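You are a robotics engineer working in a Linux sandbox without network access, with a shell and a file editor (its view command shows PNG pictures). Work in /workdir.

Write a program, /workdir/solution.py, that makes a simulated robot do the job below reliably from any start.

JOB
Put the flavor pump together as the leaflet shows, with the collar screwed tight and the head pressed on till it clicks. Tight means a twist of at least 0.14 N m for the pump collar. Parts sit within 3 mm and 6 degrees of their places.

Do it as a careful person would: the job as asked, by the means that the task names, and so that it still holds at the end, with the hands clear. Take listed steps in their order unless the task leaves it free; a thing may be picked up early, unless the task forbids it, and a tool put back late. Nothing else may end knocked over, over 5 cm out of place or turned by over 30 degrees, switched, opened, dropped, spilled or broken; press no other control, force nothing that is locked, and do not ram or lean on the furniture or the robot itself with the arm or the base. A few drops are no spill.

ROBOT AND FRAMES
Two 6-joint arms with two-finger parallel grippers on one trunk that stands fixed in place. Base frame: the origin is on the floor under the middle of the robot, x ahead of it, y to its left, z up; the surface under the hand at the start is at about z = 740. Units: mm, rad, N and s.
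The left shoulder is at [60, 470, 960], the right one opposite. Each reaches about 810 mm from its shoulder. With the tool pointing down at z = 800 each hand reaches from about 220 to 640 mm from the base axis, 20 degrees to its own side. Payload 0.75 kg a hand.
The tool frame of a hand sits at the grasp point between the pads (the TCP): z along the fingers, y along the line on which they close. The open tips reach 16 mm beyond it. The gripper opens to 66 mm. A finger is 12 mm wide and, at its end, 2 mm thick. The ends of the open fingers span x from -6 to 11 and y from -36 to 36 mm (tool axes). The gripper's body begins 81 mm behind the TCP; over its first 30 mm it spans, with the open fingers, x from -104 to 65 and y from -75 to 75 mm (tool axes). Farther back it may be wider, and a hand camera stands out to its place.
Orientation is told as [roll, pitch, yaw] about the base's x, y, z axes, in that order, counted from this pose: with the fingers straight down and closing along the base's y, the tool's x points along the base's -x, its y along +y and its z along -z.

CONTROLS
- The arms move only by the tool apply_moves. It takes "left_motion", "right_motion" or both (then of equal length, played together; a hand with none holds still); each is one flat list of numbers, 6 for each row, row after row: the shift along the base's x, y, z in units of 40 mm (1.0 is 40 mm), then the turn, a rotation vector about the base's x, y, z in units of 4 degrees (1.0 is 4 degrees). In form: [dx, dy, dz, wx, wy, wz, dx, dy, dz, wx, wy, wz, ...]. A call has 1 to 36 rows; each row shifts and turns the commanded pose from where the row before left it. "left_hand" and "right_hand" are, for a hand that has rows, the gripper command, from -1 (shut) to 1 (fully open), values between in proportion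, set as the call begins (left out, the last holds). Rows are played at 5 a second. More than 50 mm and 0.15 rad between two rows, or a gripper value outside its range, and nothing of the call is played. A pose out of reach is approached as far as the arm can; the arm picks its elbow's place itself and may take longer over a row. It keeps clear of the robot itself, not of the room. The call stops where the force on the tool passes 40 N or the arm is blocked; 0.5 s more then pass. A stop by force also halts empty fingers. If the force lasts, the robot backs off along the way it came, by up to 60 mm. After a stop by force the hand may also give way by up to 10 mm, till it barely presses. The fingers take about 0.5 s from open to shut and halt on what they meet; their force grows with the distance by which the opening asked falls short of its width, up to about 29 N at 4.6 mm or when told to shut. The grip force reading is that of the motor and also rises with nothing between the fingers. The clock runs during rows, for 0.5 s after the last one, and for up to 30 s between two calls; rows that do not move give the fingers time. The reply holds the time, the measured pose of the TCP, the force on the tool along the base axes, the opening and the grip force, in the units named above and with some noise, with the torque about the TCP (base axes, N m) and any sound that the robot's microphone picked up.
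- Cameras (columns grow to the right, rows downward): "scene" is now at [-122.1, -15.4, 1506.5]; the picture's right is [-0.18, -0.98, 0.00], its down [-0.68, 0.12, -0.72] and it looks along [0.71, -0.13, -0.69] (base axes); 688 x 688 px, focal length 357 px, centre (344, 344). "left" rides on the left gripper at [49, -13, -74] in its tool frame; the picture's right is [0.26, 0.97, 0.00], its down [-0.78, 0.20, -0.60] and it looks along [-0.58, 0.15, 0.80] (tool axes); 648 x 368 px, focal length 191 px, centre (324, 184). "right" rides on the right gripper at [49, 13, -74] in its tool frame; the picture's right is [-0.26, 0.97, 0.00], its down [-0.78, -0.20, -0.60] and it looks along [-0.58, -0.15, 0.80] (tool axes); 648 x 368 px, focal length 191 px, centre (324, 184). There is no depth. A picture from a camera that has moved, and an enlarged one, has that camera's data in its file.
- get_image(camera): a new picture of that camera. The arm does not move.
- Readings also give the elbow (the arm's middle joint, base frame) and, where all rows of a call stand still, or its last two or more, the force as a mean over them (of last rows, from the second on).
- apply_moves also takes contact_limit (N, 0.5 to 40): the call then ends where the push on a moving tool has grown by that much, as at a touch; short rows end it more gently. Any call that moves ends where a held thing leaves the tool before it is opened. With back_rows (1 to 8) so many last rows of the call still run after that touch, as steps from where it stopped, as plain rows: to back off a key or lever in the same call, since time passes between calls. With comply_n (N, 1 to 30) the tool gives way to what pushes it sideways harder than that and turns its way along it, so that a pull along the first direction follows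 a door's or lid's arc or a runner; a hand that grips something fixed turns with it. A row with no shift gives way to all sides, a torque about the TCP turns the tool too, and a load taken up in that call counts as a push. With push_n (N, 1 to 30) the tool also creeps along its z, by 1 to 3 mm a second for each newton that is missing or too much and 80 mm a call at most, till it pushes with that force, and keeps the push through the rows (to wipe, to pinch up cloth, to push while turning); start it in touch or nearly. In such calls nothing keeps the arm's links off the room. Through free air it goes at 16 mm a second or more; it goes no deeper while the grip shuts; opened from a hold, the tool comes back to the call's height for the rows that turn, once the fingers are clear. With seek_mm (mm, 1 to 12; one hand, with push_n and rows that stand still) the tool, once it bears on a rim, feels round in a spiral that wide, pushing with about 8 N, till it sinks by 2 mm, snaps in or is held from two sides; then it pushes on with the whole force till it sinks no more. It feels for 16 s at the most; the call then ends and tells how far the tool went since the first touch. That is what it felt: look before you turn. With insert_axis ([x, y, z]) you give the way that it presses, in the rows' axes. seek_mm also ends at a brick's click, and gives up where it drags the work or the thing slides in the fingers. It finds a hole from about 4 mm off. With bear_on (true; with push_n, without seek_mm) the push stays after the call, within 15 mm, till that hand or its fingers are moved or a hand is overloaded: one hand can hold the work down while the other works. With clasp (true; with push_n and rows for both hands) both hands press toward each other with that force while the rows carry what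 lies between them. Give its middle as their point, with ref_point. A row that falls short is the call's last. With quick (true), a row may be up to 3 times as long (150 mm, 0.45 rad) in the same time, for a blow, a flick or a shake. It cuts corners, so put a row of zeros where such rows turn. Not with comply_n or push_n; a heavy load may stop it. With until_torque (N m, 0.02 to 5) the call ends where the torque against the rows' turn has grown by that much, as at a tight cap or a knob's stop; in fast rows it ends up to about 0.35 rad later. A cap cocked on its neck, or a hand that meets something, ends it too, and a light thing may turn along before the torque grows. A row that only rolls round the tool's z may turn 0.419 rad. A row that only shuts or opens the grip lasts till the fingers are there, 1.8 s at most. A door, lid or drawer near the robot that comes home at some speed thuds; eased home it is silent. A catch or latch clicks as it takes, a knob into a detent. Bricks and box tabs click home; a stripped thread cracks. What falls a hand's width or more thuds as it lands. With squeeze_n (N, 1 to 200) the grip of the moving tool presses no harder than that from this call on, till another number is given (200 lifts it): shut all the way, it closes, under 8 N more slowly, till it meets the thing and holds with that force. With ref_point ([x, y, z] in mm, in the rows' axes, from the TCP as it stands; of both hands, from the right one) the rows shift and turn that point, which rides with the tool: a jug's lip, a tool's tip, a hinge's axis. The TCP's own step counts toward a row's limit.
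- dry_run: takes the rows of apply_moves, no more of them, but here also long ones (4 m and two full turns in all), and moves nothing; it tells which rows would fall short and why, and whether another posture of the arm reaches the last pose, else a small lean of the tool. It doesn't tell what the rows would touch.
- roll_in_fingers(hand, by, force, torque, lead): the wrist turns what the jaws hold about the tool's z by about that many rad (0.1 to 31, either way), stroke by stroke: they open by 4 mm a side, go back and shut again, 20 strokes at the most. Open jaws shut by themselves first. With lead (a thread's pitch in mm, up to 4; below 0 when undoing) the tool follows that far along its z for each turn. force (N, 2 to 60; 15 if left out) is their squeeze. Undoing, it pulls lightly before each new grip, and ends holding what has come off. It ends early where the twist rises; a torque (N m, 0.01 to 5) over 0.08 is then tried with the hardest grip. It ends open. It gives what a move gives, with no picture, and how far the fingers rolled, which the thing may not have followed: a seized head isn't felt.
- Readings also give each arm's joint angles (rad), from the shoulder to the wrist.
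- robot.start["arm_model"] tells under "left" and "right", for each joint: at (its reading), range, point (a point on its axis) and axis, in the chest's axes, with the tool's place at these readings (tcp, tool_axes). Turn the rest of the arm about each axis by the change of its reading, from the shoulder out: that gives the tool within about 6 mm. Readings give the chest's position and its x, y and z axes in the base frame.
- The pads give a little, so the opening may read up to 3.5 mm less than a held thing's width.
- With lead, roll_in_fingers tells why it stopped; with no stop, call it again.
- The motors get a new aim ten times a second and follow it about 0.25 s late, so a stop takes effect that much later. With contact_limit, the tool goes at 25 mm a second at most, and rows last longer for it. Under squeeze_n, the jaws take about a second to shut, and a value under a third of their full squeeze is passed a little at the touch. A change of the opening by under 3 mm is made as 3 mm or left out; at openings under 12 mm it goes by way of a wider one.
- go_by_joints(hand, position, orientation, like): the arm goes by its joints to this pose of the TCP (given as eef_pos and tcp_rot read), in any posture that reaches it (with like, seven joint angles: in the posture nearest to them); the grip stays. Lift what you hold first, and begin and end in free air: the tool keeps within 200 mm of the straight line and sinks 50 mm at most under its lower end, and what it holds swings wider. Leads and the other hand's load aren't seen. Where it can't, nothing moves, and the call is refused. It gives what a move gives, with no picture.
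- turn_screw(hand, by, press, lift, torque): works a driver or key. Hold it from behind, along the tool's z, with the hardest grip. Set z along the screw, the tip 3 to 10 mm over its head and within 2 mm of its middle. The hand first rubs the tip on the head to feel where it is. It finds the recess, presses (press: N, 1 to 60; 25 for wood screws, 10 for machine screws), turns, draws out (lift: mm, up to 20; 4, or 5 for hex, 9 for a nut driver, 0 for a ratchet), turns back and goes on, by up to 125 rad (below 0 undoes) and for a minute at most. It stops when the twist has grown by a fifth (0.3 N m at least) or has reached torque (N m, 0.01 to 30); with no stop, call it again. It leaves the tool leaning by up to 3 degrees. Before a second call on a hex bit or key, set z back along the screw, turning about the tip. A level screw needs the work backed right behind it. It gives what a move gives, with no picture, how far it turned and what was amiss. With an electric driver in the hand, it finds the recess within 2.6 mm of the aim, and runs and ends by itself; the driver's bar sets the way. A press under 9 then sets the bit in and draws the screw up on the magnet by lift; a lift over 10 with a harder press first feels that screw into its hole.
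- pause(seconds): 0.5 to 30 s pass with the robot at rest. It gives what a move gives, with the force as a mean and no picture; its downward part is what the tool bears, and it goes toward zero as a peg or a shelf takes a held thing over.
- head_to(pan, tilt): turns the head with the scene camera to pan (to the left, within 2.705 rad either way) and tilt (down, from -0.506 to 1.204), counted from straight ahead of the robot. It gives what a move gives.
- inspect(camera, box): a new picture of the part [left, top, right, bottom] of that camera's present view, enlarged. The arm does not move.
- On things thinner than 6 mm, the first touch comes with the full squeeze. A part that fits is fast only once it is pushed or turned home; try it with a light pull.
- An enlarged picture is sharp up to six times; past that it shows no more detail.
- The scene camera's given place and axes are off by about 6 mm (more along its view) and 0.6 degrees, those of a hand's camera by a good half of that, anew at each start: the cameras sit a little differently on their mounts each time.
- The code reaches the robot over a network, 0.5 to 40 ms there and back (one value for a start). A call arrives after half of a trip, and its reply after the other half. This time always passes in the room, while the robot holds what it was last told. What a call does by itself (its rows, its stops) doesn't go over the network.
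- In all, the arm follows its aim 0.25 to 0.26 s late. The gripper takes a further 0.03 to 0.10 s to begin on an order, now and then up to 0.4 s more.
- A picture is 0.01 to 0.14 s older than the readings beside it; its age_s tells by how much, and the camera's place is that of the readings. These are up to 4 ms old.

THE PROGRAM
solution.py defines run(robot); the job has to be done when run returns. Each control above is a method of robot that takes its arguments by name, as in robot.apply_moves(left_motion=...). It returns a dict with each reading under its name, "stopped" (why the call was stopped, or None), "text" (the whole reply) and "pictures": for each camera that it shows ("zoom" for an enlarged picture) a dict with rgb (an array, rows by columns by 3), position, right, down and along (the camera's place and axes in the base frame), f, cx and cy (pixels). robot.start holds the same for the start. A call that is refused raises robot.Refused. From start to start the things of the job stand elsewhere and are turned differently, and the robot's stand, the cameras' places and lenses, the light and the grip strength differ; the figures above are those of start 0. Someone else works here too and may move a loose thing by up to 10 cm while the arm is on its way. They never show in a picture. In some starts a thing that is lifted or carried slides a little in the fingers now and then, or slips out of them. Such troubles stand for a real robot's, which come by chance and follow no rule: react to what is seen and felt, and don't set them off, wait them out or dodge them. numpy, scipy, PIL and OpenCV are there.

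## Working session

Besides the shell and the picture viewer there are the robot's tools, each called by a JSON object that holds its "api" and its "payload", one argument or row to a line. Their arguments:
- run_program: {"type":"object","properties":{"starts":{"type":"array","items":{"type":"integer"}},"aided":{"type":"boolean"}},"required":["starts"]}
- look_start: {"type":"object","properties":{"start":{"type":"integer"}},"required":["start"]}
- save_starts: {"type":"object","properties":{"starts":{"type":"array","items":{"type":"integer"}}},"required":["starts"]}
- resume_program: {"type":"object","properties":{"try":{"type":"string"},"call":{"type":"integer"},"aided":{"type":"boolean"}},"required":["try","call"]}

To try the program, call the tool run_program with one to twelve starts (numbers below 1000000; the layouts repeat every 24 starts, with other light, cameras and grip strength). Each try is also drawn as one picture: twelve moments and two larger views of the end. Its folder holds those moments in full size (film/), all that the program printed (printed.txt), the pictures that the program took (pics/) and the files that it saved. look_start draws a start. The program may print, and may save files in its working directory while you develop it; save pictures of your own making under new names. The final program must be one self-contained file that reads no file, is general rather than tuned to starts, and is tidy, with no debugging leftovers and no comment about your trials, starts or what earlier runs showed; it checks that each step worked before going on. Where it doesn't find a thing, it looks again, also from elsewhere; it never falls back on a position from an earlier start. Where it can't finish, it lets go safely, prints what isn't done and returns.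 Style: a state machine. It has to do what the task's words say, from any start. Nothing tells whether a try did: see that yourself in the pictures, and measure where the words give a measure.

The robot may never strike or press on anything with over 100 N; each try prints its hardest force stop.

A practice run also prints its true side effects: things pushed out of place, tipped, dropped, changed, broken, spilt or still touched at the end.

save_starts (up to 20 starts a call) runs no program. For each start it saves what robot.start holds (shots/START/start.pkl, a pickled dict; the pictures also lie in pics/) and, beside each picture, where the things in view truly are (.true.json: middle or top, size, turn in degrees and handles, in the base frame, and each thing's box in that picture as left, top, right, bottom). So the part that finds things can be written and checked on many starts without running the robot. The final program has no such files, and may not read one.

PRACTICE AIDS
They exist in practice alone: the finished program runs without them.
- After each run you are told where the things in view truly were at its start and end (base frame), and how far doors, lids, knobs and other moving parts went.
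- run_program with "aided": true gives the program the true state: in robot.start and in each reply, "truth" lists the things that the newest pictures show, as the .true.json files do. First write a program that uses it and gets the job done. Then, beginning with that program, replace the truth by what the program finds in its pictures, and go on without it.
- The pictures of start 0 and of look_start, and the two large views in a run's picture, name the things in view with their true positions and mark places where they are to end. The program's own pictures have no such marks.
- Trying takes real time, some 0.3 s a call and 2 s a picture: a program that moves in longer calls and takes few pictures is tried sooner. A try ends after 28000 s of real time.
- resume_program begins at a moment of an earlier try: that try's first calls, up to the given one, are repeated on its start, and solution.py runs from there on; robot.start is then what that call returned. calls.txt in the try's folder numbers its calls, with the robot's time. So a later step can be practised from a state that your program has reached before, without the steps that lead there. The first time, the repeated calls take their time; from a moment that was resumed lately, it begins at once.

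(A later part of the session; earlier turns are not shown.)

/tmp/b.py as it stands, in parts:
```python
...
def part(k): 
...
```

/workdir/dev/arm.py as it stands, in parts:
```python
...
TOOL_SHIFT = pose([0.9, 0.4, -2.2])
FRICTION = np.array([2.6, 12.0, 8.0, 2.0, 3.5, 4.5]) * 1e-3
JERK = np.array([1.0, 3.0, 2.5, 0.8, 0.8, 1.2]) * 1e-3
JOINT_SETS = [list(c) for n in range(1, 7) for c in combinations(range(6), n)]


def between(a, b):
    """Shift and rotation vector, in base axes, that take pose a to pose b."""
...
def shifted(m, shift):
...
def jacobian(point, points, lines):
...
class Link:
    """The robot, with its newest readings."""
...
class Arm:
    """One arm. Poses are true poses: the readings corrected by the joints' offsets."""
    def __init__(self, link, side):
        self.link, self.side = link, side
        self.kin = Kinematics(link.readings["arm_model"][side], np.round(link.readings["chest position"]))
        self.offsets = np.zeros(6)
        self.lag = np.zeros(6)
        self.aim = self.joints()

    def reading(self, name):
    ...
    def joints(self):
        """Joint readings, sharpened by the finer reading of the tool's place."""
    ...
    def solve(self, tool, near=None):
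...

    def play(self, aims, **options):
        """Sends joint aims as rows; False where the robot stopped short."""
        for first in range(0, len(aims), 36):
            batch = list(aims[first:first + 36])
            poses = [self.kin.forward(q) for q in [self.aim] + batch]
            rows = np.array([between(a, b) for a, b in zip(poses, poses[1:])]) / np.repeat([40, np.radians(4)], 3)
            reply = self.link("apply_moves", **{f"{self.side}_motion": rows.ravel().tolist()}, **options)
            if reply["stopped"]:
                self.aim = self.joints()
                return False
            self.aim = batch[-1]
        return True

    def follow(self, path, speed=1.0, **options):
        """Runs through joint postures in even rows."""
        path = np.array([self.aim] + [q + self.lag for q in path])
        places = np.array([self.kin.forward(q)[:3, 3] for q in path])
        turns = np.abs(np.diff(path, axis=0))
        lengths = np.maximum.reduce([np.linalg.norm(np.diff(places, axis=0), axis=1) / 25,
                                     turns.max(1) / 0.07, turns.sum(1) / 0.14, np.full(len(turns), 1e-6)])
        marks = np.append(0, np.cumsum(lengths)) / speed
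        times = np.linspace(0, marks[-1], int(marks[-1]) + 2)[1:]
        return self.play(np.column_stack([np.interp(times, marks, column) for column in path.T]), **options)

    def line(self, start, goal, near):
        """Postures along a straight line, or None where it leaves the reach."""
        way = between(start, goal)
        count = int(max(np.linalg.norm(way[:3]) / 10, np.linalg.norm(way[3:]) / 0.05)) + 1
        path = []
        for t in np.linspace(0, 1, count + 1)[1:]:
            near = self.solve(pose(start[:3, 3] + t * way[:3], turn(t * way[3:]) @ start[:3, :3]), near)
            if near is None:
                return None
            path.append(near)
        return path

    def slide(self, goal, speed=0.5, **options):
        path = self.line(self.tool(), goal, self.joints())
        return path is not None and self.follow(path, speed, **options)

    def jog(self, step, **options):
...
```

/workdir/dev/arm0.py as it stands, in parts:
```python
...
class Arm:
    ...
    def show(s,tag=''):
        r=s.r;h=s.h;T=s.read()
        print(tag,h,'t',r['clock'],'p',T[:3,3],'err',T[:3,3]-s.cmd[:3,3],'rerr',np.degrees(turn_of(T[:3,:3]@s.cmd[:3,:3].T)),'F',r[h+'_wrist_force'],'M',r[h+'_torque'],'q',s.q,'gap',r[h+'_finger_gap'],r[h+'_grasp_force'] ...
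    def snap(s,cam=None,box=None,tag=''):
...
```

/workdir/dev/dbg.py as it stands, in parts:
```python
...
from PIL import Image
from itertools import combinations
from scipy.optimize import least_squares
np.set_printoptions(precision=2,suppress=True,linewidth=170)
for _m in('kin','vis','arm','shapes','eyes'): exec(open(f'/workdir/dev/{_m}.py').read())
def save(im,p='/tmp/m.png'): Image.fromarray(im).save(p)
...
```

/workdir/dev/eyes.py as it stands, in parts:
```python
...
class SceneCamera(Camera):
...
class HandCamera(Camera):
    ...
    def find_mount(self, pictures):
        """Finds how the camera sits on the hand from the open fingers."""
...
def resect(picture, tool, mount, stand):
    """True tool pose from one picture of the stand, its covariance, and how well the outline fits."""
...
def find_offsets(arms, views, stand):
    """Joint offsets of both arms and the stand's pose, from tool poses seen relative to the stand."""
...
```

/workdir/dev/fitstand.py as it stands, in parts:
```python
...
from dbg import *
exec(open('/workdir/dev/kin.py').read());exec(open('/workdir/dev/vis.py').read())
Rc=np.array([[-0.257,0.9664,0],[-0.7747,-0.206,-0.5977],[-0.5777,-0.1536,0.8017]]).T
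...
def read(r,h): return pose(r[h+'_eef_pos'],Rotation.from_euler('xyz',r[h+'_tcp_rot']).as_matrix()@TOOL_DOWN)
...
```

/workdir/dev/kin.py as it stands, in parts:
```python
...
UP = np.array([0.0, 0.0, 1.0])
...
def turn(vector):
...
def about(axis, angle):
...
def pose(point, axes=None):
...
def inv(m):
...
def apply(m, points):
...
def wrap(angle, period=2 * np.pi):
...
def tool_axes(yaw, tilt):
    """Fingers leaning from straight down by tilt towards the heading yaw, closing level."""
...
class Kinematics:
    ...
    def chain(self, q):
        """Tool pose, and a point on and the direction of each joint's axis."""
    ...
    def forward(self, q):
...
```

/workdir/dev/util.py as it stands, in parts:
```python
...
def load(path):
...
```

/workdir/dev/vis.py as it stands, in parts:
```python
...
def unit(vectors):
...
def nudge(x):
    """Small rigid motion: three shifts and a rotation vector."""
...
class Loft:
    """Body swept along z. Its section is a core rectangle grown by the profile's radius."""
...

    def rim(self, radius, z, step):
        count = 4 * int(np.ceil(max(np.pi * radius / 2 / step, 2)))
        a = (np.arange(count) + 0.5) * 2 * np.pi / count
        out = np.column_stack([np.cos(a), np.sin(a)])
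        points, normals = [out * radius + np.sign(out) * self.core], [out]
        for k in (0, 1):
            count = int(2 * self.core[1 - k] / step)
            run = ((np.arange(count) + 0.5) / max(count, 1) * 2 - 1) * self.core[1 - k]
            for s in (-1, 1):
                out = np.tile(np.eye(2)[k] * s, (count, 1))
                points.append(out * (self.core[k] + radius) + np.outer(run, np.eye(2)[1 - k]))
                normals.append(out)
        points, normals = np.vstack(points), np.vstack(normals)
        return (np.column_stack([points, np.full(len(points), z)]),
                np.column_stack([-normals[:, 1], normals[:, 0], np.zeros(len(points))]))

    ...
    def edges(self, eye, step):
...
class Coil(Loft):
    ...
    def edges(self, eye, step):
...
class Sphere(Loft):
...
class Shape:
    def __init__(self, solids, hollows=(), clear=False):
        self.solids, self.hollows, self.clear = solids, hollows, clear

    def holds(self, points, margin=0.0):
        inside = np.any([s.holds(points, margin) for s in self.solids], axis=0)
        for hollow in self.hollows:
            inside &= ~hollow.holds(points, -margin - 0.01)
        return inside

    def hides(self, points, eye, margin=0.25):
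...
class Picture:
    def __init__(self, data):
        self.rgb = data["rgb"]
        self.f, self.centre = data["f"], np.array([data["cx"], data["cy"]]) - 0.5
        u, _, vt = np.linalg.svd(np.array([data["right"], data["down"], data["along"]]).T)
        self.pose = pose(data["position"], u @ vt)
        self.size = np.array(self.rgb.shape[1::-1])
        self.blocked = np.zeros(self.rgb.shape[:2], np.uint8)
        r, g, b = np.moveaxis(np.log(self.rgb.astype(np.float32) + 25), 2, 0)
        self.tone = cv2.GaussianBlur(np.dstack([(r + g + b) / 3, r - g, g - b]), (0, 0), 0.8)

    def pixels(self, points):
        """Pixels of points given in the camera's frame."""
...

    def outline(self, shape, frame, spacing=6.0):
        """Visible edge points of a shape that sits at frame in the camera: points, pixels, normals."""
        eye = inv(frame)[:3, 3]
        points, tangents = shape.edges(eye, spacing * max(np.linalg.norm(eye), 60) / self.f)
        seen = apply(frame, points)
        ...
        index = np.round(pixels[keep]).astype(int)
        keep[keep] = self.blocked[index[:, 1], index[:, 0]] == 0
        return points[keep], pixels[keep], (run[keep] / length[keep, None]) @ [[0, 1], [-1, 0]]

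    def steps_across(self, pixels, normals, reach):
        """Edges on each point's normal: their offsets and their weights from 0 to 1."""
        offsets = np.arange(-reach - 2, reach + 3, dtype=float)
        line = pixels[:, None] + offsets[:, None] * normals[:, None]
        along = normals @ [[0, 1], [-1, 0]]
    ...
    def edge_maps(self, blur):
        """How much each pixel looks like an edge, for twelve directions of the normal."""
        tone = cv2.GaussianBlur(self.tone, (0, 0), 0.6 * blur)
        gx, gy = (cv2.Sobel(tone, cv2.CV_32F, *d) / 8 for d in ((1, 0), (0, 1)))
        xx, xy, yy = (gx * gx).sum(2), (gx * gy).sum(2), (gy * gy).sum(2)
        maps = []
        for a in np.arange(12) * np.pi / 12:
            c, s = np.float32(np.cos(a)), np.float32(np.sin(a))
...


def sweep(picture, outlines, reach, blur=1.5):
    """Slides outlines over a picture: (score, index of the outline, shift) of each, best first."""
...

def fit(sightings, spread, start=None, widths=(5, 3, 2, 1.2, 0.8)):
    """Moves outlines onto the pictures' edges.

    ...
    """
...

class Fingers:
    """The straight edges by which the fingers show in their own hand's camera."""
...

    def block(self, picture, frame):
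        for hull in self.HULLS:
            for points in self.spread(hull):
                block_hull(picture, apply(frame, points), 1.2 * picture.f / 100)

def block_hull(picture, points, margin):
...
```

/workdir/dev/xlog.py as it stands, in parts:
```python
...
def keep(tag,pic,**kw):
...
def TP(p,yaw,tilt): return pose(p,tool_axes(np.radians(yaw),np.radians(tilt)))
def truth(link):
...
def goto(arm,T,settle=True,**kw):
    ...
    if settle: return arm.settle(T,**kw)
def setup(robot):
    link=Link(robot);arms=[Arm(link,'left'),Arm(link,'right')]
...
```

View /tmp/m.png

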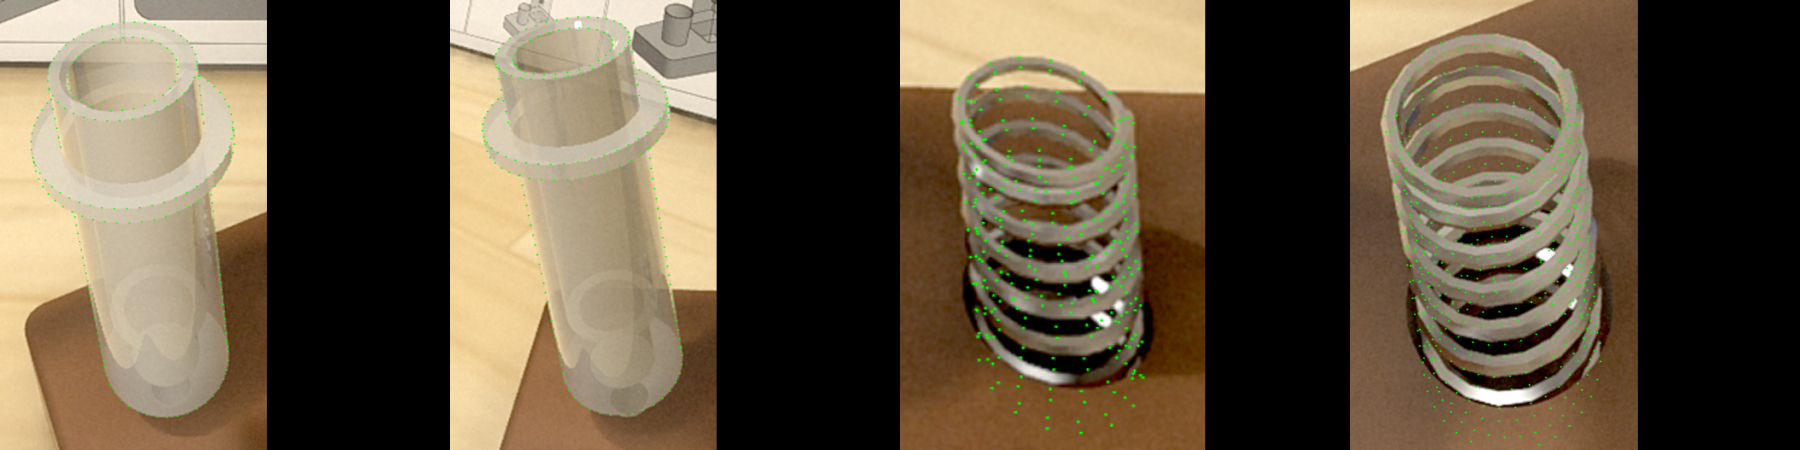

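```bash
cd /workdir/dev; python3 - <<'E'
s=open('vis.py').read()
# distance
s=s.replace('''    def rim(self, radius, z, step):''','''    def distance(self, points):
        p = apply(inv(self.frame), points)
        radius, z = self.profile.T
        out = np.maximum(np.abs(p[..., :2]) - self.core, 0)
        beside = np.hypot(out[..., 0], out[..., 1]) - np.interp(p[..., 2], z, radius)
        beyond = np.maximum(z[0] - p[..., 2], p[..., 2] - z[-1])
        return np.hypot(np.maximum(beside, 0), np.maximum(beyond, 0)) + np.minimum(np.maximum(beside, beyond), 0)

    def skin(self, step):
        radius, z = self.profile.T
        levels = np.linspace(z[0], z[-1], int((z[-1] - z[0]) / step) + 2)
        return apply(self.frame, np.vstack([self.rim(np.interp(h, z, radius), h, step)[0] for h in levels]))

    def rim(self, radius, z, step):''')
s=s.replace('''        self.solids, self.hollows, self.clear = solids, hollows, clear
''','''        self.solids, self.hollows, self.clear = solids, hollows, clear
        self.skin = np.vstack([solid.skin(8) for solid in solids])
        self.middle = (self.skin.min(0) + self.skin.max(0)) / 2
        self.radius = np.linalg.norm(self.skin - self.middle, axis=1).max()

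    def distance(self, points):
        return np.min([solid.distance(points) for solid in self.solids], axis=0)
''')
s=s.replace('''        self.tone = cv2.GaussianBlur(np.dstack([(r + g + b) / 3, r - g, g - b]), (0, 0), 0.8)
''','''        self.tone = cv2.GaussianBlur(np.dstack([(r + g + b) / 3, r - g, g - b]), (0, 0), 0.8)
        self.maps = {}
''')
s=s.replace('''    def outline(self, shape, frame, spacing=6.0):
        """Visible edge points of a shape that sits at frame in the camera: points, pixels, normals."""''','''    def outline(self, shape, frame, screens=(), spacing=6.0):
        """Edge points of a shape at frame in the camera that no screen hides: points, pixels, normals."""''')
s=s.replace('''        keep[keep] = self.blocked[index[:, 1], index[:, 0]] == 0
''','''        keep[keep] = self.blocked[index[:, 1], index[:, 0]] == 0
        for screen, place in screens:
            middle, ways = apply(place, screen.middle), unit(seen)
            near = keep & (np.linalg.norm(middle - ways * (ways @ middle)[:, None], axis=1) < screen.radius)
            if near.any():
                keep[near] = ~screen.hides(apply(inv(place), seen[near]), inv(place)[:3, 3])
''')
s=s.replace('''        tone = cv2.GaussianBlur(self.tone, (0, 0), 0.6 * blur)
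''','''        if blur in self.maps:
            return self.maps[blur]
        tone = cv2.GaussianBlur(self.tone, (0, 0), 0.6 * blur)
''').replace('''        maps = []
        for a in''','''        maps = self.maps[blur] = []
        for a in''')
a=s.index('def fit(sightings');b=s.index('class Fingers')
s=s[:a]+'''def linearise(sightings, spread, z):
    """For each sighting: its picture, outline and how the outline's pixels move with z."""
    moved = [sightings((z + 1e-3 * e) * spread) for e in np.eye(len(z))]
    for k, (picture, shape, frame, *screens) in enumerate(sightings(z * spread)):
        points, pixels, normals = picture.outline(shape, frame, *screens)
        slopes = np.stack([picture.pixels(apply(m[k][2], points)) - pixels for m in moved], axis=2) / 1e-3
        scale = picture.f / max(apply(frame, points)[:, 2].mean(), 20) if len(points) else 1.0
        yield picture, pixels, normals, slopes, scale


def catch(sightings, spread):
    """A first guess for fit: each outline is slid over its picture as far as the prior allows."""
    seen = []
    for picture, pixels, normals, slopes, scale in linearise(sightings, spread, np.zeros(len(spread))):
        if len(pixels) >= 12:
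            slope = slopes.mean(0)
            reach = int(np.clip(2.5 * np.linalg.norm(slope, axis=1).max(), 3, 110))
            _, _, shift = sweep(picture, [(pixels, normals)], reach, float(np.clip(np.round(0.4 * scale), 1, 4)))[0]
            seen.append((slope / (0.5 * scale + 1), shift / (0.5 * scale + 1)))
    z, weights = np.zeros(len(spread)), np.ones(len(seen))
    for _ in range(5 if seen else 0):
        info = np.eye(len(z)) + sum(w * s.T @ s for w, (s, _) in zip(weights, seen))
        z = np.linalg.solve(info, sum(w * s.T @ d for w, (s, d) in zip(weights, seen)))
        weights = [1 / (1 + np.sum((s @ z - d) ** 2) / 2) for s, d in seen]
    return z * spread


def fit(sightings, spread, start=None, widths=(5, 3, 2, 1.2, 0.8)):
    """Moves outlines onto the pictures' edges.

    sightings(x) lists (picture, shape, frame in the camera, screens if any) for parameters x, whose
    prior is a zero-mean Gaussian of the given spread. Returns x, its information matrix and, for each
    sighting, the share of its outline that found an edge (NaN where too little of it is in view).
    """
    spread = np.asarray(spread, float)
    z = np.zeros(len(spread)) if start is None else start / spread
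    for width in widths:
        blocks = [(np.einsum("ik,ikj->ij", normals, slopes), *picture.steps_across(pixels, normals, int(3 * width + 2)))
                  if len(pixels) >= 8 else None
                  for picture, pixels, normals, slopes, _ in linearise(sightings, spread, z)]
        step = np.zeros(len(z))
        for _ in range(6):
            info, pull, shares = np.eye(len(z)), -z.copy(), []
            for block in blocks:
                if block is None:
                    shares.append(np.nan)
                    continue
                slopes, offsets, weights = block
                near = weights * np.exp(-0.5 * ((offsets - (slopes @ step)[:, None]) / width) ** 2)
                shares.append(near.max(1).mean())
                near = near / (near.sum(1, keepdims=True) + 0.15) / (4 * width ** 2)
                info += (slopes.T * near.sum(1)) @ slopes
                pull += slopes.T @ (near * offsets).sum(1)
            step = np.linalg.solve(info, pull)
        z = z + step
    return z * spread, info / np.outer(spread, spread), np.array(shares)


'''+s[b:]
open('vis.py','w').write(s)

s=open('arm.py').read()
s=s.replace('''from itertools import combinations

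''','')
s=s.replace('''FRICTION = np.array([2.6, 12.0, 8.0, 2.0, 3.5, 4.5]) * 1e-3
JERK = np.array([1.0, 3.0, 2.5, 0.8, 0.8, 1.2]) * 1e-3
JOINT_SETS = [list(c) for n in range(1, 7) for c in combinations(range(6), n)]
''','''FRICTION = np.array([2.0, 15.0, 2.0, 0, 0, 0]) * 1e-3
SLACK = np.array([0.3, 0.3, 1.5, 0.015, 0.015, 0.015])
''')
s=s.replace('''        self.lag = np.zeros(6)
''','''        self.lag = np.array([0, -0.015, 0, 0, 0, 0])
        self.way = np.zeros(6)
''')
a=s.index('    def play(self')
s=s[:a]+'''    def play(self, aims, **options):
        """Sends joint aims as rows; False where the robot stopped short."""
        for first in range(0, len(aims), 36):
            batch = list(aims[first:first + 36])
            poses = [self.kin.forward(q) for q in [self.aim] + batch]
            rows = np.array([between(a, b) for a, b in zip(poses, poses[1:])]) / np.repeat([40, np.radians(4)], 3)
            reply = self.link("apply_moves", **{f"{self.side}_motion": rows.ravel().tolist()}, **options)
            if reply["stopped"]:
                self.aim, self.way = self.joints(), np.zeros(6)
                return False
            self.aim = batch[-1]
        return True

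    def follow(self, path, speed=1.0, **options):
        """Runs through joint postures in even rows, leading each joint by its sag and its friction."""
        aims, last = [self.aim], self.joints()
        for q in path:
            self.way = np.clip(self.way + (q - last) / 0.003, -1, 1)
            aims += [last + 0.1 * (q - last) + self.lag + self.way * FRICTION, q + self.lag + self.way * FRICTION]
            last = q
        aims = np.array(aims)
        places = np.array([self.kin.forward(q)[:3, 3] for q in aims])
        turns = np.abs(np.diff(aims, axis=0))
        lengths = np.maximum.reduce([np.linalg.norm(np.diff(places, axis=0), axis=1) / 25,
                                     turns.max(1) / 0.07, turns.sum(1) / 0.14, np.full(len(turns), 1e-6)])
        marks = np.append(0, np.cumsum(lengths)) / speed
        times = np.linspace(0, marks[-1], int(marks[-1]) + 2)[1:]
        rows = np.column_stack([np.interp(times, marks, column) for column in aims.T])
        return self.play([*rows, rows[-1]], **options)

    def line(self, start, goal, near):
        """Postures along a straight line, or None where it leaves the reach."""
        way = between(start, goal)
        count = int(max(np.linalg.norm(way[:3]) / 10, np.linalg.norm(way[3:]) / 0.05)) + 1
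        path = []
        for t in np.linspace(0, 1, count + 1)[1:]:
            near = self.solve(pose(start[:3, 3] + t * way[:3], turn(t * way[3:]) @ start[:3, :3]), near)
            if near is None:
                return None
            path.append(near)
        return path

    def slide(self, goal, speed=0.4, **options):
        path = self.line(self.tool(), goal, self.joints())
        return path is not None and self.follow(path, speed, **options)

    def miss(self, goal, point):
        return between(self.tool() @ pose(point), goal @ pose(point))

    def jog(self, move, point, resting=(), **options):
        """A small move of a point of the tool, made without the resting joints."""
        q = self.joints()
        slopes = jacobian(apply(self.tool(q), point), *self.kin.chain(q + self.offsets)[1:]) / SLACK[:, None]
        slopes[:, list(resting)] = 0
        step = np.linalg.solve(slopes.T @ slopes + np.eye(6) / 0.03 ** 2, slopes.T @ (move / SLACK))
        way = np.where(np.abs(step) > 2e-4, np.sign(step), self.way)
        aim = self.aim + step + (way - self.way) * FRICTION
        self.way = way
        return self.play([aim, aim], **options)

    def settle(self, goal, point=(0, 0, 0), level=0.5, height=1.2, rounds=14):
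        """Brings a point of the tool to where it is in the pose goal, in free air."""
        for _ in range(rounds):
            miss = self.miss(goal, point)
            off, turned = np.hypot(*miss[:2]), np.abs(miss[3:]).max()
            self.lag = self.aim - self.joints() - self.way * FRICTION
            TRACE.append(miss)
            if off < level and abs(miss[2]) < height and turned < 0.015:
                return True
            resting = [0] * int(off < 1.5 and turned < 0.02) + [1] * int(abs(miss[2]) < height)
            gain = 0.55 if off < 1.5 else 0.85
            if not self.jog(miss * [gain, gain, 0.85, 0.4, 0.4, 0.4], point, resting):
                break
        return False

    def sink(self, goal, point=(0, 0, 0), steer=0.0, beyond=4.0, stride=2.0):
        """Lowers a point of the tool to where it is in goal, steering it for the first steer mm.

        It aims no more than beyond mm deeper than it gets. Returns the height that is left.
        """
        top = -self.miss(goal, point)[2]
        sent = 0.0
        while True:
            miss = self.miss(goal, point)
            TRACE.append(miss)
            done = top + miss[2]
            if miss[2] > -0.5 or sent - done > beyond:
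                return -miss[2]
            drop = min(stride if done < steer else 2 * stride, max(-miss[2], 1.5))
            sent += drop
            if not self.jog(np.array([*miss[:2] * 0.5 * (done < steer), -drop, 0, 0, 0]), point):
                return -self.miss(goal, point)[2]

    def gap(self):
        return self.reading("finger_gap")

    def grip(self, gap, **options):
        self.play([self.aim] * 5, **{f"{self.side}_hand": float(np.clip(gap / 33 - 1, -1, 1))}, **options)
        return self.gap()
'''
open('arm.py','w').write(s)
E
cat > shapes.py <<'E'
TABLE = 740.0

STAND = Shape([Loft([(12, 0), (12, 30)], rims=[1], core=(43, 73), sides=False)],
              [Loft([(4, 8), (4, 30)], rims=[1], core=(25.5, 25.5), at=(0, 42.5, 0), sides=False),
               Loft([(21.5, 20), (21.5, 30)], rims=[1], at=(0, -34.7, 0), sides=False)])
BLOCK = Shape([Loft([(6, 0), (6, 34)], rims=[0, 1], core=(89, 24))])
JAR = Shape([Loft([(6, 0), (6, 83)], rims=[0, 1], core=(22, 22)), Loft([(17.3, 83), (17.3, 105)], rims=[1])],
            [Loft([(14.2, 80), (14.2, 105)], rims=[1], sides=False)], clear=True)
BARREL = Shape([Loft([(4, 0), (4, 29), (12.5, 37.3), (12.5, 110)], rims=[2, 3]), Loft([(17.5, 94), (17.5, 97)], rims=[0, 1])],
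               [Loft([(9.3, 40), (9.3, 109), (10.4, 110)], rims=[1], sides=False)], clear=True)
BALL = Shape([Sphere(6.0)])
SPRING = Shape([Loft([(8.8, 0), (8.8, 37.6)], rims=[0, 1])], clear=True)
PLUNGER = Shape([Loft([(9, 0), (9, 13)], rims=[0, 1]), Loft([(5, 13), (5, 73), (4, 74)], rims=[2])])
COLLAR = Shape([Loft([(22.4, 0), (22.4, 34)], rims=[0, 1])],
               [Loft([(5.55, 0), (5.55, 33), (6.6, 34)], rims=[1, 2], sides=False)])
RING = Shape([Loft([(11, 0), (11, 14)], rims=[0, 1])],
             [Loft([(5.4, 0), (5.4, 13), (6.45, 14)], rims=[1, 2], sides=False)])
CUP = Shape([Loft([(19.5, 0), (23.5, 51.3)], rims=[0, 1])], [Loft([(18.5, 1), (22.4, 51.3)], rims=[1], sides=False)])
HEAD = Shape([Loft([(13.7, 0), (13.7, 14), (14.6, 14.1), (17, 25.8), (14, 28)], rims=[0, 3, 4]),
              Loft([(3.55, 17), (3.55, 66)], at=(0, 0, 20.5), axes=about(0, np.pi / 2 + 0.03)),
              Loft([(3.55, 0), (3.55, 9)], rims=[0], at=(0, -77, 0))])
E
cat > world.py <<'E'
def lattice(corners, step):
    """Points through the hull of some corners, about step apart."""
    corners = np.array(corners, float)
    t = np.linspace(0, 1, 40)[:, None, None, None]
    points = (corners[:, None] * t + corners[None] * (1 - t)).reshape(-1, 3)
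    return np.vstack([corners, points[np.unique(np.round(points / step), axis=0, return_index=True)[1]]])


def box(xs, ys, zs):
    return [(x, y, z) for x in xs for y in ys for z in zs]


HAND_BOXES = [box((30, 68), (-32, 32), (-62, -105)), box((-35, 35), (-75, 75), (-81, -111)),
              box((-104, 38), (-40, 40), (-105, -200))]
HAND_POINTS = np.vstack([lattice(b, 22) for b in HAND_BOXES])
FINGER_POINTS = np.vstack([lattice(Fingers.HULLS[0], 7), lattice(Fingers.HULLS[1], 14)])
HAND = Shape([Loft([(10, -81), (10, 17)], core=(18, 52)), Loft([(20, -230), (20, -62)], core=(66, 55), at=(-18, 0, 0))])


def hand_points(gap):
    return np.vstack([*Fingers(gap).spread(FINGER_POINTS), HAND_POINTS])


class Thing:
    """A thing of the job. Its pose is in the room or, while it is held, in its holder's tool frame."""

    def __init__(self, name, shape, grips=(), symmetry=0.0, likeness=0.5):
        self.name, self.shape, self.grips, self.symmetry, self.likeness = name, shape, grips, symmetry, likeness
        self.pose, self.holder, self.pivot = None, None, np.eye(4)

    def place(self):
        return self.pose if self.holder is None else self.holder.tool() @ self.pose

    def skin(self):
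        return apply(self.place(), self.shape.skin)


class Grip:
    """The fingers close on width at height on a part's axis, which crosses the pads at depth along them."""

    def __init__(self, height, width, depth):
        self.height, self.width, self.depth = height, width, depth

    def tool(self, spin, tilt):
        return pose(UP * self.height, tool_axes(spin, tilt)) @ pose([-1.0, 0, -self.depth])


def clearance(points, obstacles):
    """Each point's distance from the table, the leaflet behind the work and the obstacles."""
    room = np.minimum(points[:, 2] - TABLE, 720 + 0.25 * (points[:, 2] - TABLE) - points[:, 0])
    for shape, place in obstacles:
        near = np.linalg.norm(points - apply(place, shape.middle), axis=1) < shape.radius + 40
        if near.any():
            room[near] = np.minimum(room[near], shape.distance(apply(inv(place), points[near])))
    return np.minimum(room, 40)


def strain(arm, q):
    """How badly a posture suits fine work; infinite where the arm can't take it."""
    if q is None or (q < arm.kin.limits[:, 0] + 0.1).any() or (q > arm.kin.limits[:, 1] - 0.1).any() or q[2] < 0.5:
        return np.inf
    return (max(0.8 - q[2], 0) / 0.2) ** 2 + (max(0.5 - abs(q[4]), 0) / 0.15) ** 2 + (q[3] / 1.3) ** 4 + (q[5] / 2.0) ** 4


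def route(arm, goal, points, obstacles, margin=18.0):
    """Joint postures to goal that keep the hand's points clear: straight if it can be, else over the top."""
    start = arm.joints()

    def room(q):
        return clearance(apply(arm.tool(q), points), obstacles).min()

    def raised(q, height):
        up = arm.solve(shifted(arm.tool(q), UP * min(height, 60)), q)
        up, left = (q, height) if up is None or up[2] < 0.4 else (up, max(height - 60, 0))
        return [up, up - [0, left / 600, 0, 0, 0, 0]]

    def spaced(corners):
        for a, b in zip(corners, corners[1:]):
            count = int(np.abs(b - a).max() / 0.04) + 1
            yield from (a + (b - a) * (k + 1) / count for k in range(count))

    ends = [(arm.tool(q)[:3, 3], room(q)) for q in (start, goal)]
    best, most = None, -np.inf
    for first, last in ((0, 0), (40, 0), (0, 40), (40, 40), (90, 30), (30, 90), (90, 90), (160, 60), (60, 160), (170, 170), (260, 260)):
        path = list(spaced([start, *raised(start, first), *raised(goal, last)[::-1], goal]))
        spare = np.inf
        for q in path:
            place = arm.tool(q)[:3, 3]
            need = min(margin, *(have - 2 + 0.25 * np.hypot(*(place - end)[:2]) for end, have in ends))
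            spare = min(spare, room(q) - need)
            if spare < min(most, 0):
                break
        if spare >= 0:
            return path
        if spare > most:
            best, most = path, spare
    return best if most > -margin / 2 else None


class Plan:
    """One way to carry a part: the arm, the grip, and the tool in the part's frame at both ends."""

    def __init__(self, cost, arm, grip, take, leave):
        self.cost, self.arm, self.grip, self.take, self.leave = cost, arm, grip, take, leave


def grip_costs(arm, part, place, grip, tilt, spins, obstacles, rise):
    """Cost of holding the part at place from each spin round its axis."""
    points = hand_points(min(grip.width + 14, 66))
    grace = 7 * np.clip((points[:, 2] + 30) / 40, 0, 1)
    costs = np.full(len(spins), np.inf)
    for k, spin in enumerate(spins):
        local = grip.tool(spin, tilt)
        tool = place @ local
        cost = strain(arm, arm.solve(tool))
        if cost < 30:
            cost = max(cost, strain(arm, arm.solve(shifted(tool, UP * rise))))
        if cost < 30 and part.shape.distance(apply(local, points)).min() > 1.5:
            room = min((clearance(apply(shifted(tool, UP * up), points), obstacles) + grace).min() for up in (0, 20, 40))
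            if room > 5:
                costs[k] = cost + (max(16 - room, 0) / 4) ** 2
    return costs


def plan_carry(arm, part, start, goal, obstacles):
    spins = np.radians(np.arange(-180, 180, 10))
    apart = np.abs(wrap(spins[:, None] - spins, part.symmetry)) if part.symmetry else np.zeros((len(spins),) * 2)
    best = None
    for rank, grip in enumerate(part.grips):
        for tilt in np.radians(np.arange(15, 75, 5)):
            base = rank + (tilt / 0.6) ** 2
            if best is not None and base > best.cost:
                break
            leave = grip_costs(arm, part, goal, grip, tilt, spins, obstacles, 50)
            if np.isfinite(leave).any():
                take = grip_costs(arm, part, start, grip, tilt, spins, obstacles, 50)
                total = np.where(apart < 0.01, base + take[:, None] + leave, np.inf)
                i, j = np.unravel_index(total.argmin(), total.shape)
                if total[i, j] < (np.inf if best is None else best.cost):
                    best = Plan(total[i, j], arm, grip, grip.tool(spins[i], tilt), grip.tool(spins[j], tilt))
    return best
E
cat > cell.py <<'E'
class Setback(Exception):
    """A step didn't come off."""


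class Cell:
    """The robot with its cameras and what it knows of the things."""

    def __init__(self, robot):
        self.link = Link(robot)
        self.arms = [Arm(self.link, "left"), Arm(self.link, "right")]
        self.cameras = {arm: HandCamera(self.link, arm) for arm in self.arms}
        self.scene = SceneCamera(self.link)
        self.stand = Thing("stand", STAND, symmetry=2 * np.pi)
        self.block = Thing("block", BLOCK, symmetry=np.pi)
        self.jar = Thing("jar", JAR, [Grip(97, 36, 7)], np.pi / 2, 0.3)
        self.barrel = Thing("barrel", BARREL, [Grip(72, 25, 4)], likeness=0.35)
        self.ball = Thing("ball", BALL, [Grip(6, 12, 14.5)], likeness=0.3)
        self.spring = Thing("spring", SPRING, [Grip(30, 17.6, 6)], likeness=0.2)
        self.plunger = Thing("plunger", PLUNGER, [Grip(52, 10, 5), Grip(64, 10, 5)])
        self.collar = Thing("collar", COLLAR, [Grip(22, 45, 4)])
        self.ring = Thing("ring", RING, [Grip(9, 22, 11)])
        self.cup = Thing("cup", CUP, [Grip(40, 46, 4)])
        self.head = Thing("head", HEAD, [Grip(24, 34, 4)], 2 * np.pi)
        self.things = [self.stand, self.block, self.jar, self.barrel, self.ball, self.spring, self.plunger,
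                       self.collar, self.ring, self.cup, self.head]

    def other(self, arm):
        return self.arms[1 - self.arms.index(arm)]

    def obstacles(self, *without):
        return [(t.shape, t.pose) for t in self.things if t.pose is not None and t.holder is None and t not in without]

    def travel(self, arm, tool, speed=1.0):
        goal = arm.solve(tool)
        points = np.vstack([hand_points(arm.gap())] + [apply(t.pose, t.shape.skin) for t in self.things if t.holder is arm])
        path = None if goal is None else route(arm, goal, points, self.obstacles() + [(HAND, self.other(arm).tool())])
        if path is None or not arm.follow(path, speed):
            raise Setback(f"the {arm.side} arm found no free way")

    def rest(self, arm):
        side = np.sign(arm.kin.shoulder[1])
        tool = pose([370, 400 * side, 1030], tool_axes(-0.2 * side, 0.25))
        if np.linalg.norm(arm.tool()[:3, 3] - tool[:3, 3]) > 50:
            self.travel(arm, tool)

    def shoot(self, arm, points, margin=1.15):
        """A picture from a hand, with what the other hand hides masked out."""
        picture = self.cameras[arm].shoot(points, margin)
        picture.arm, picture.tools = arm, {a: a.tool() for a in self.arms}
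        other = self.other(arm)
        frame = inv(picture.pose) @ picture.tools[other]
        if frame[2, 3] > 70:
            Fingers(other.gap()).block(picture, frame, 2.5)
        return picture

    def frames(self, picture, view, things, poses):
        for thing, place in zip(things, poses):
            if thing.holder is None:
                yield view @ place
            elif thing.holder is picture.arm:
                yield inv(self.cameras[picture.arm].mount) @ place
            else:
                yield view @ picture.tools[thing.holder] @ place

    def refine(self, pictures, spreads, lead, tag=""):
        """Fits things to pictures, in the frame of the arm lead. spreads: each thing's doubt round its pivot.

        Returns for each thing its fitted pose and how well its outline fits.
        """
        things = list(spreads)
        rest = [t for t in self.things if t.pose is not None and t not in things and not t.shape.clear]
        doubts = [[0.25] * 3 + [0.0015] * 3 if p.arm is lead else [1.5] * 3 + [0.005] * 3 for p in pictures]
        spread = np.concatenate(list(spreads.values()) + doubts)
        fixed = [list(zip([t.shape for t in rest], self.frames(p, inv(p.pose), rest, [t.pose for t in rest]))) for p in pictures]

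        def poses(x):
            return [t.pose @ t.pivot @ nudge(x[6 * k:6 * k + 6]) @ inv(t.pivot) for k, t in enumerate(things)]

        def sightings(x):
            found, places = [], poses(x)
            for k, picture in enumerate(pictures, len(things)):
                frames = list(self.frames(picture, inv(picture.pose @ nudge(x[6 * k:6 * k + 6])), things, places))
                for thing, frame in zip(things, frames):
                    screens = [(t.shape, f) for t, f in zip(things, frames) if t is not thing and not t.shape.clear]
                    found.append((picture, thing.shape, frame, screens + fixed[k - len(things)]))
            return found

        results = [fit(sightings, spread, start, (5, 3, 2, 1.3, 1.0)) for start in (catch(sightings, spread), None)]
        x, _, shares = max(results, key=lambda r: np.nan_to_num(r[2]).sum())
        SHOW(tag, sightings(x), shares, x[:6 * len(things)])
        shares = shares.reshape(len(pictures), len(things))
        return {t: (p, np.nansum(s) / max(np.isfinite(s).sum(), 1)) for t, p, s in zip(things, poses(x), shares.T)}

    def watch(self, arm, target, busy):
        """Sets a hand up to look at the point target from the side, clear of the other hand's pose busy."""
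        towards = target - arm.kin.shoulder
        points, obstacles = hand_points(66), self.obstacles() + [(HAND, shifted(busy, UP * up)) for up in (0, 60)]
        options = []
        for swing in np.radians([0, -15, 15, -30, 30, -45, 45]):
            for distance in (190, 220, 250, 290):
                heading = np.arctan2(towards[1], towards[0]) + swing
                tool = pose(np.zeros(3), tool_axes(heading, 0.6))
                eye = target - distance * (about(2, heading) @ about(1, 0.52))[:, 0]
                tool = shifted(tool, eye - apply(tool, self.cameras[arm].mount[:3, 3]))
                room = clearance(apply(tool, points), obstacles).min()
                across = np.cos(heading - np.arctan2(busy[1, 2], busy[0, 2]))
                cost = 0.3 * strain(arm, arm.solve(tool)) + (max(40 - room, 0) / 8) ** 2 + distance / 60 + 6 * across ** 2
                options.append((cost if room > 18 else np.inf, len(options), tool))
        cost, _, tool = min(options)
        if not np.isfinite(cost):
            return False
        if arm.gap() < 60:
            arm.grip(66)
        if np.linalg.norm(arm.tool()[:3, 3] - tool[:3, 3]) > 25:
            self.travel(arm, tool)
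        return True

    def study(self, part, arm, tools, spread):
        """Looks at a part from the given tool poses and takes its pose from these pictures."""
        pictures = []
        for tool in tools:
            self.travel(arm, tool)
            pictures.append(self.shoot(arm, part.skin(), 1.2 + 2.5 * spread[0] / part.shape.radius))
            place, share = self.refine(pictures, {part: spread}, arm, "study " + part.name)[part]
            if share < part.likeness:
                raise Setback(f"the {part.name} isn't where it was")
            part.pose = place

    def pick(self, part, plan):
        arm, grip = plan.arm, plan.grip
        if arm.gap() < 60:
            arm.grip(66)
        part.pivot = pose(part.shape.middle)
        tool = part.pose @ plan.take
        back = -unit(tool[:3, 2] * [1, 1, 0])
        over = part.skin()[:, 2].max() + 20 - tool[2, 3]
        views = [shifted(tool, UP * (over + 35) + back * 35), shifted(tool, UP * over + back * 10)]
        self.study(part, arm, views, [4, 4, 2, 0.01, 0.01, 0.06 if part.symmetry else 1e-6])
        part.pose[:3, :3] = about(2, np.arctan2(part.pose[1, 0], part.pose[0, 0]))
        tool, point = part.pose @ plan.take, np.array([1.0, 0, grip.depth])
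        arm.grip(min(grip.width + 14, 66))
        arm.settle(shifted(tool, UP * over), point, 1.5, 3)
        arm.slide(shifted(tool, UP * 6))
        arm.settle(shifted(tool, UP * 6), point, 0.7, 1.5)
        left = arm.sink(tool, point, steer=6)
        before = arm.miss(tool, point)
        gap = arm.grip(0)
        part.pose = inv(arm.tool()) @ part.pose
        part.pose[1, 3] -= apply(part.pose, UP * grip.height)[1]
        part.holder, part.pivot = arm, pose(UP * grip.height, about(2, np.arctan2(-plan.take[0, 1], plan.take[1, 1])))
        SAY("pick", part.name, "left", left, before[:3], "gap", gap, arm.reading("grasp_force"), arm.miss(tool, point)[:3])
        arm.slide(shifted(tool, UP * 45))

    def align(self, part, target, mouth, tip, goal, pictures=None):
        """Finds the held part and the target together, by the part's own hand and the other one."""
        arm = part.holder
        ends = np.vstack([apply(target.pose, np.array(box((-20, 20), (-20, 20), (mouth - 22, mouth)))),
                          apply(part.place(), np.array(box((-14, 14), (-14, 14), (tip, tip + 20))))])
        pictures = [self.shoot(a, ends, 1.1) for a in (arm, self.other(arm))]
        target.pivot = pose(UP * mouth)
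        found = self.refine(pictures, {part: [1.5, 0.4, 1.5, 0.01, 0.04, 0.02], target: [1.5, 1.5, 1.5, 0.01, 0.01, 0.005]}, arm, "align " + part.name)
        part.pose, target.pose = found[part][0], found[target][0]
E
python3 - <<'E'
s=open('/workdir/dev/vis.py').read()
s=s.replace('''    def block(self, picture, frame):''','''    def block(self, picture, frame, margin=1.2):''').replace('''block_hull(picture, apply(frame, points), 1.2 * picture.f / 100)''','''block_hull(picture, apply(frame, points), margin * picture.f / np.linalg.norm(frame[:3, 3]))''')
open('/workdir/dev/vis.py','w').write(s)
s=open('/workdir/dev/dbg.py').read()
s=s.replace("('kin','vis','arm','shapes','eyes')","('kin','vis','arm','shapes','eyes','world','cell')")
open('/workdir/dev/dbg.py','w').write(s)
s=open('/workdir/dev/xlog.py').read()
s=s[:s.index('def setup')]+'''def SAY(*a): print(*[round(float(v),2) if isinstance(v,(float,np.floating)) else v for v in a])
NSHOW=[0]
def overlay(pic,items,text=''):
    im=(255*(pic.rgb/255.)**0.7).astype(np.uint8);im[pic.blocked>0]=im[pic.blocked>0]*0.8+np.array([0,0,40])
    for k,it in enumerate(items):
        for u in pic.outline(*it)[1]: cv2.circle(im,tuple(int(round(v*8)) for v in u),7,[(0,255,0),(255,0,255),(0,200,255)][k%3],-1,cv2.LINE_AA,3)
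    if pic.size[1]<400: im=im[::-1,::-1].copy()
    cv2.putText(im,text,(4,18),0,0.6,(255,255,0),2,cv2.LINE_AA);return im
def put(im,tag):
    import os;os.makedirs('v',exist_ok=True);cv2.imwrite('v/%03d_%s.jpg'%(NSHOW[0],tag.replace(' ','_')),im[...,::-1]);NSHOW[0]+=1
def SHOW(tag,sights,shares,x):
    pics=[]
    for s in sights:
        if s[0] not in pics: pics.append(s[0])
    for p in pics:
        if hasattr(p,'shown'): continue
        p.shown=1;idx=[i for i,s in enumerate(sights) if s[0] is p]
        keep(tag,p,n=NSHOW[0],frames=[sights[i][2] for i in idx])
        put(overlay(p,[sights[i][1:] for i in idx],'%d %s %s'%(NSHOW[0],tag,shares[idx])),tag)
    x=x.reshape(-1,6)*[1,1,1,57.3,57.3,57.3]
    print(' ',NSHOW[0]-1,tag,shares,*np.round(x,1))
def snap(c,arm,pts,tag,things=(),margin=1.1):
    p=c.shoot(arm,pts,margin);fr=list(c.frames(p,inv(p.pose),things,[t.pose for t in things]));keep(tag,p,n=NSHOW[0],frames=fr)
    put(overlay(p,[(t.shape,f) for t,f in zip(things,fr)],'%d %s'%(NSHOW[0],tag)),tag);return p
NAMES=dict(stand='pump stand',block='drying block',jar='square pump jar',barrel='pump barrel',ball='valve ball',spring='return spring',plunger='pump plunger',collar='pump collar',ring='dose ring',cup='dosing cup',head='pump head')
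def seed(c):
    c.link('get_image',camera='scene');T=truth(c.link)
    for t in c.things:
        if NAMES[t.name] in T:
            u=T[NAMES[t.name]];t.pose=pose([*u['centre'][:2],u['foot_top_z'][0]],about(2,np.radians(u['yaw'])))
    c.head.pose=c.head.pose@pose([0,32.3,0]);c.ball.pose=c.block.pose@pose([70,0,30])
def tell(c,*things):
    c.link('get_image',camera='scene');T={t['name']:t for t in c.link.readings['truth']}
    print('   truth',*[(t.name,)+tuple(T[NAMES[t.name]][k] for k in('centre','foot_top_z','yaw','tilt')) for t in things if NAMES[t.name] in T])
def calibrate(c):
    views=[];stand=c.stand.pose;arms=c.arms
    for arm in arms:
        cam=c.cameras[arm]
        d=stand[:2,3]-arm.kin.shoulder[:2];h=np.degrees(np.arctan2(d[1],d[0]))
        pics=[]
        for dy,tilt,back,z in[(0,22,60,925),(40,30,70,925),(-35,32,80,925),(5,40,150,935)]:
            a=np.radians(h+dy)
            goto(arm,TP([*(stand[:2,3]-back*np.array([np.cos(a),np.sin(a)])),z],h+dy,tilt),settle=False)
            pics.append(cam.shoot(mask=False))
        c.rest(arm)
        sh=cam.find_mount(pics);out=[]
        for p in pics:
            tool,cov,share=resect(p,arm.tool(p.joints),cam.mount,stand);out.append(share)
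            if share>0.5:
                views.append((arm,p.joints,inv(stand)@tool,cov))
                stand,res=find_offsets(arms,views,stand)
    print('cal',np.array(out),stand[:2,3]-c.stand.pose[:2,3],res)
    D=stand@inv(c.stand.pose)
    for t in c.things: t.pose=D@t.pose
'''
open('/workdir/dev/xlog.py','w').write(s)
E
cat > /tmp/a.py <<'E'
import sys;sys.path.insert(0,'/workdir/dev')
from dbg import *
exec(open('/workdir/dev/xlog.py').read())
class Fake:
    def __init__(s,i): s.start=pickle.load(open(f'/workdir/shots/{i}/start.pkl','rb'));s.i=i
    def get_image(s,camera): return dict(truth=sum([json.load(open(f))['things'] for f in glob.glob(f'/workdir/shots/{s.i}/pics/*.true.json')],[]))
def desc(arm,T):
    q=arm.solve(T);return 'yaw%4.0f q%s'%(np.degrees(np.arctan2(-T[0,1],T[1,1])),np.round(q[2:],1))
for i in map(int,sys.argv[1:]):
    c=Cell(Fake(i))
    try: seed(c)
    except Exception as e: print(i,'missing');continue
    if any(t.pose is None for t in c.things): print(i,'missing',[t.name for t in c.things if t.pose is None]);continue
    J=c.stand.pose@pose([0,42.5,8]);print('start',i)
    for t,g in((c.jar,J),(c.barrel,J@pose(UP*36)),(c.spring,J@pose(UP*105)),(c.plunger,J@pose(UP*100)),(c.collar,J@pose(UP*90)),(c.ring,J@pose(UP*140)),(c.cup,c.stand.pose@pose([0,-34.7,20])),(c.head,J@pose(UP*155))):
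        t0=time.time();s=''
        for a in c.arms:
            p=plan_carry(a,t,t.pose,g,c.obstacles(t))
            if p: s+=' | %s %.1f tilt%.0f %s %s'%(a.side[0],p.cost,np.degrees(np.arccos(-p.take[2,2])),desc(a,t.pose@p.take),desc(a,g@p.leave))
        print('%8s %.1fs'%(t.name,time.time()-t0),s);t.pose=g
        if t is c.barrel: t.pose=J@pose(UP*11)
        if t is c.spring: t.pose=J@pose(UP*60)
E
python3 /tmp/a.py 0 1 2 3
```

```text
start 0
     jar 0.1s  | l 1.4 tilt40 yaw -42 q[ 1.2  0.3  0.5 -0.4] yaw -49 q[ 0.9  0.2  0.6 -0.2]
  barrel 0.3s  | r 4.3 tilt40 yaw  58 q[ 1.6  1.   0.5 -1.5] yaw  41 q[ 0.8 -0.   0.6  0. ]
  spring 0.3s  | r 3.7 tilt40 yaw -22 q[ 1.5 -1.   0.7  1.7] yaw  41 q[ 0.8 -0.   0.7  0. ]
 plunger 0.3s  | r 2.6 tilt40 yaw -12 q[ 1.6 -0.9  0.5  1.4] yaw  41 q[ 0.8 -0.   0.7  0. ]
  collar 0.2s  | l 2.3 tilt40 yaw -97 q[ 1.3  0.9  1.  -1.9] yaw -39 q[ 0.8 -0.1  0.6  0.1]
    ring 0.4s  | l 5.1 tilt40 yaw -28 q[ 1.2 -0.8  0.6  1.3] yaw -39 q[ 0.8 -0.1  0.7  0.1] | r 6.2 tilt40 yaw 122 q[ 1.4  0.8  1.  -2. ] yaw  41 q[ 0.8 -0.   0.7  0. ]
     cup 0.3s  | l 0.5 tilt20 yaw -24 q[ 1.7 -0.2  0.5  0.5] yaw -39 q[ 0.8 -0.1  1.   0.2]
    head 0.2s  | r 7.5 tilt50 yaw  90 q[ 2.1 -1.7 -0.9  0.5] yaw  11 q[ 0.7 -0.7  0.9  1. ]
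start 1
     jar 0.2s  | l 2.1 tilt45 yaw  -9 q[ 1.3 -0.9  0.5  1.3] yaw -42 q[ 0.8 -0.2  0.5  0.3]
  barrel 0.5s  | r 3.2 tilt20 yaw  31 q[ 1.3  0.   0.8 -0.1] yaw  38 q[ 0.9 -0.   1.   0.1]
  spring 0.3s  | r 2.5 tilt25 yaw   1 q[ 1.4 -0.3  0.6  0.7] yaw  38 q[ 1.  -0.   0.9  0.1]
 plunger 0.2s  | r 0.5 tilt25 yaw  21 q[ 1.3  0.   0.6 -0.1] yaw  38 q[ 1.  -0.   1.   0.1]
  collar 0.4s  | l 3.0 tilt45 yaw-106 q[ 1.1  0.9  1.2 -2. ] yaw -52 q[ 0.8  0.1  0.6 -0.2]
    ring 0.6s  | l 5.6 tilt45 yaw -37 q[ 1.1 -1.   0.5  1.3] yaw -52 q[ 0.8  0.1  0.6 -0.1] | r 4.1 tilt20 yaw  93 q[ 1.9  0.6  0.5 -1.4] yaw  38 q[ 0.8 -0.   1.1  0.1]
     cup 0.5s  | l 0.5 tilt25 yaw -30 q[ 1.5 -0.2  0.5  0.4] yaw -52 q[ 0.9  0.   0.8 -0. ]
    head 0.3s  | r 2.5 tilt30 yaw 126 q[ 1.7  0.6  1.  -2.2] yaw   8 q[ 0.9 -0.4  1.1  0.8]
start 2
     jar 0.2s  | l 2.9 tilt50 yaw -55 q[ 1.1  0.9  0.5 -1.2] yaw -47 q[ 0.7  0.   0.5 -0. ]
  barrel 0.4s  | r 3.3 tilt25 yaw  27 q[ 1.2  0.   0.7 -0. ] yaw  43 q[ 0.9  0.   0.9 -0.1]
  spring 0.3s  | r 2.8 tilt30 yaw -23 q[ 1.3 -0.6  0.8  1.3] yaw  43 q[ 1.   0.1  0.8 -0.1]
 plunger 0.1s  | r 0.8 tilt30 yaw  37 q[ 1.5  0.4  0.5 -0.7] yaw  43 q[ 1.   0.1  0.9 -0.1]
  collar 0.4s  | l 4.7 tilt50 yaw -64 q[ 1.9 -1.1 -0.5  0.7] yaw -47 q[ 0.7  0.   0.5 -0. ]
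    ring 0.5s  | r 4.5 tilt25 yaw   5 q[ 1.8 -0.7  0.5  1.5] yaw  43 q[ 0.8  0.   1.  -0.1]
     cup 0.2s  | l 2.5 tilt40 yaw  17 q[ 1.5 -0.9  1.   2. ] yaw -47 q[ 0.8 -0.1  0.6  0.2] | r 0.3 tilt20 yaw  57 q[ 0.9 -0.   0.9  0. ] yaw  43 q[ 1.3  0.   0.7 -0. ]
    head 0.2s  | r 2.1 tilt30 yaw  96 q[ 1.7  0.7  0.9 -2.1] yaw  23 q[ 0.9 -0.2  1.   0.4]
start 3
     jar 0.2s  | l 2.9 tilt50 yaw -11 q[ 1.2 -0.9  0.4  1.2] yaw -44 q[ 0.7 -0.1  0.5  0.1]
  barrel 0.3s  | r 3.3 tilt25 yaw  27 q[ 1.2  0.   0.7 -0. ] yaw  36 q[ 0.9 -0.   0.9  0.1]
  spring 0.3s  | r 2.8 tilt25 yaw -33 q[ 1.1 -0.5  1.   1.3] yaw  36 q[ 0.9 -0.   1.   0.1]
 plunger 0.1s  | r 0.8 tilt30 yaw  37 q[ 1.5  0.4  0.5 -0.7] yaw  36 q[ 1.  -0.   0.9  0.1]
  collar 0.4s  | l 4.5 tilt50 yaw-100 q[ 1.1  1.   1.2 -2. ] yaw -44 q[ 0.7 -0.1  0.5  0.1]
    ring 0.5s  | r 4.2 tilt25 yaw  -9 q[ 1.8 -0.7  0.5  1.3] yaw  36 q[ 0.9 -0.   1.   0.1]
     cup 0.4s  | l 0.7 tilt25 yaw -65 q[ 1.7  0.5  0.5 -1. ] yaw -44 q[ 0.8 -0.   0.9  0.1]
    head 0.2s  | r 2.4 tilt30 yaw 133 q[ 1.7  0.6  1.  -2.2] yaw  26 q[ 0.9 -0.2  1.   0.3]
```

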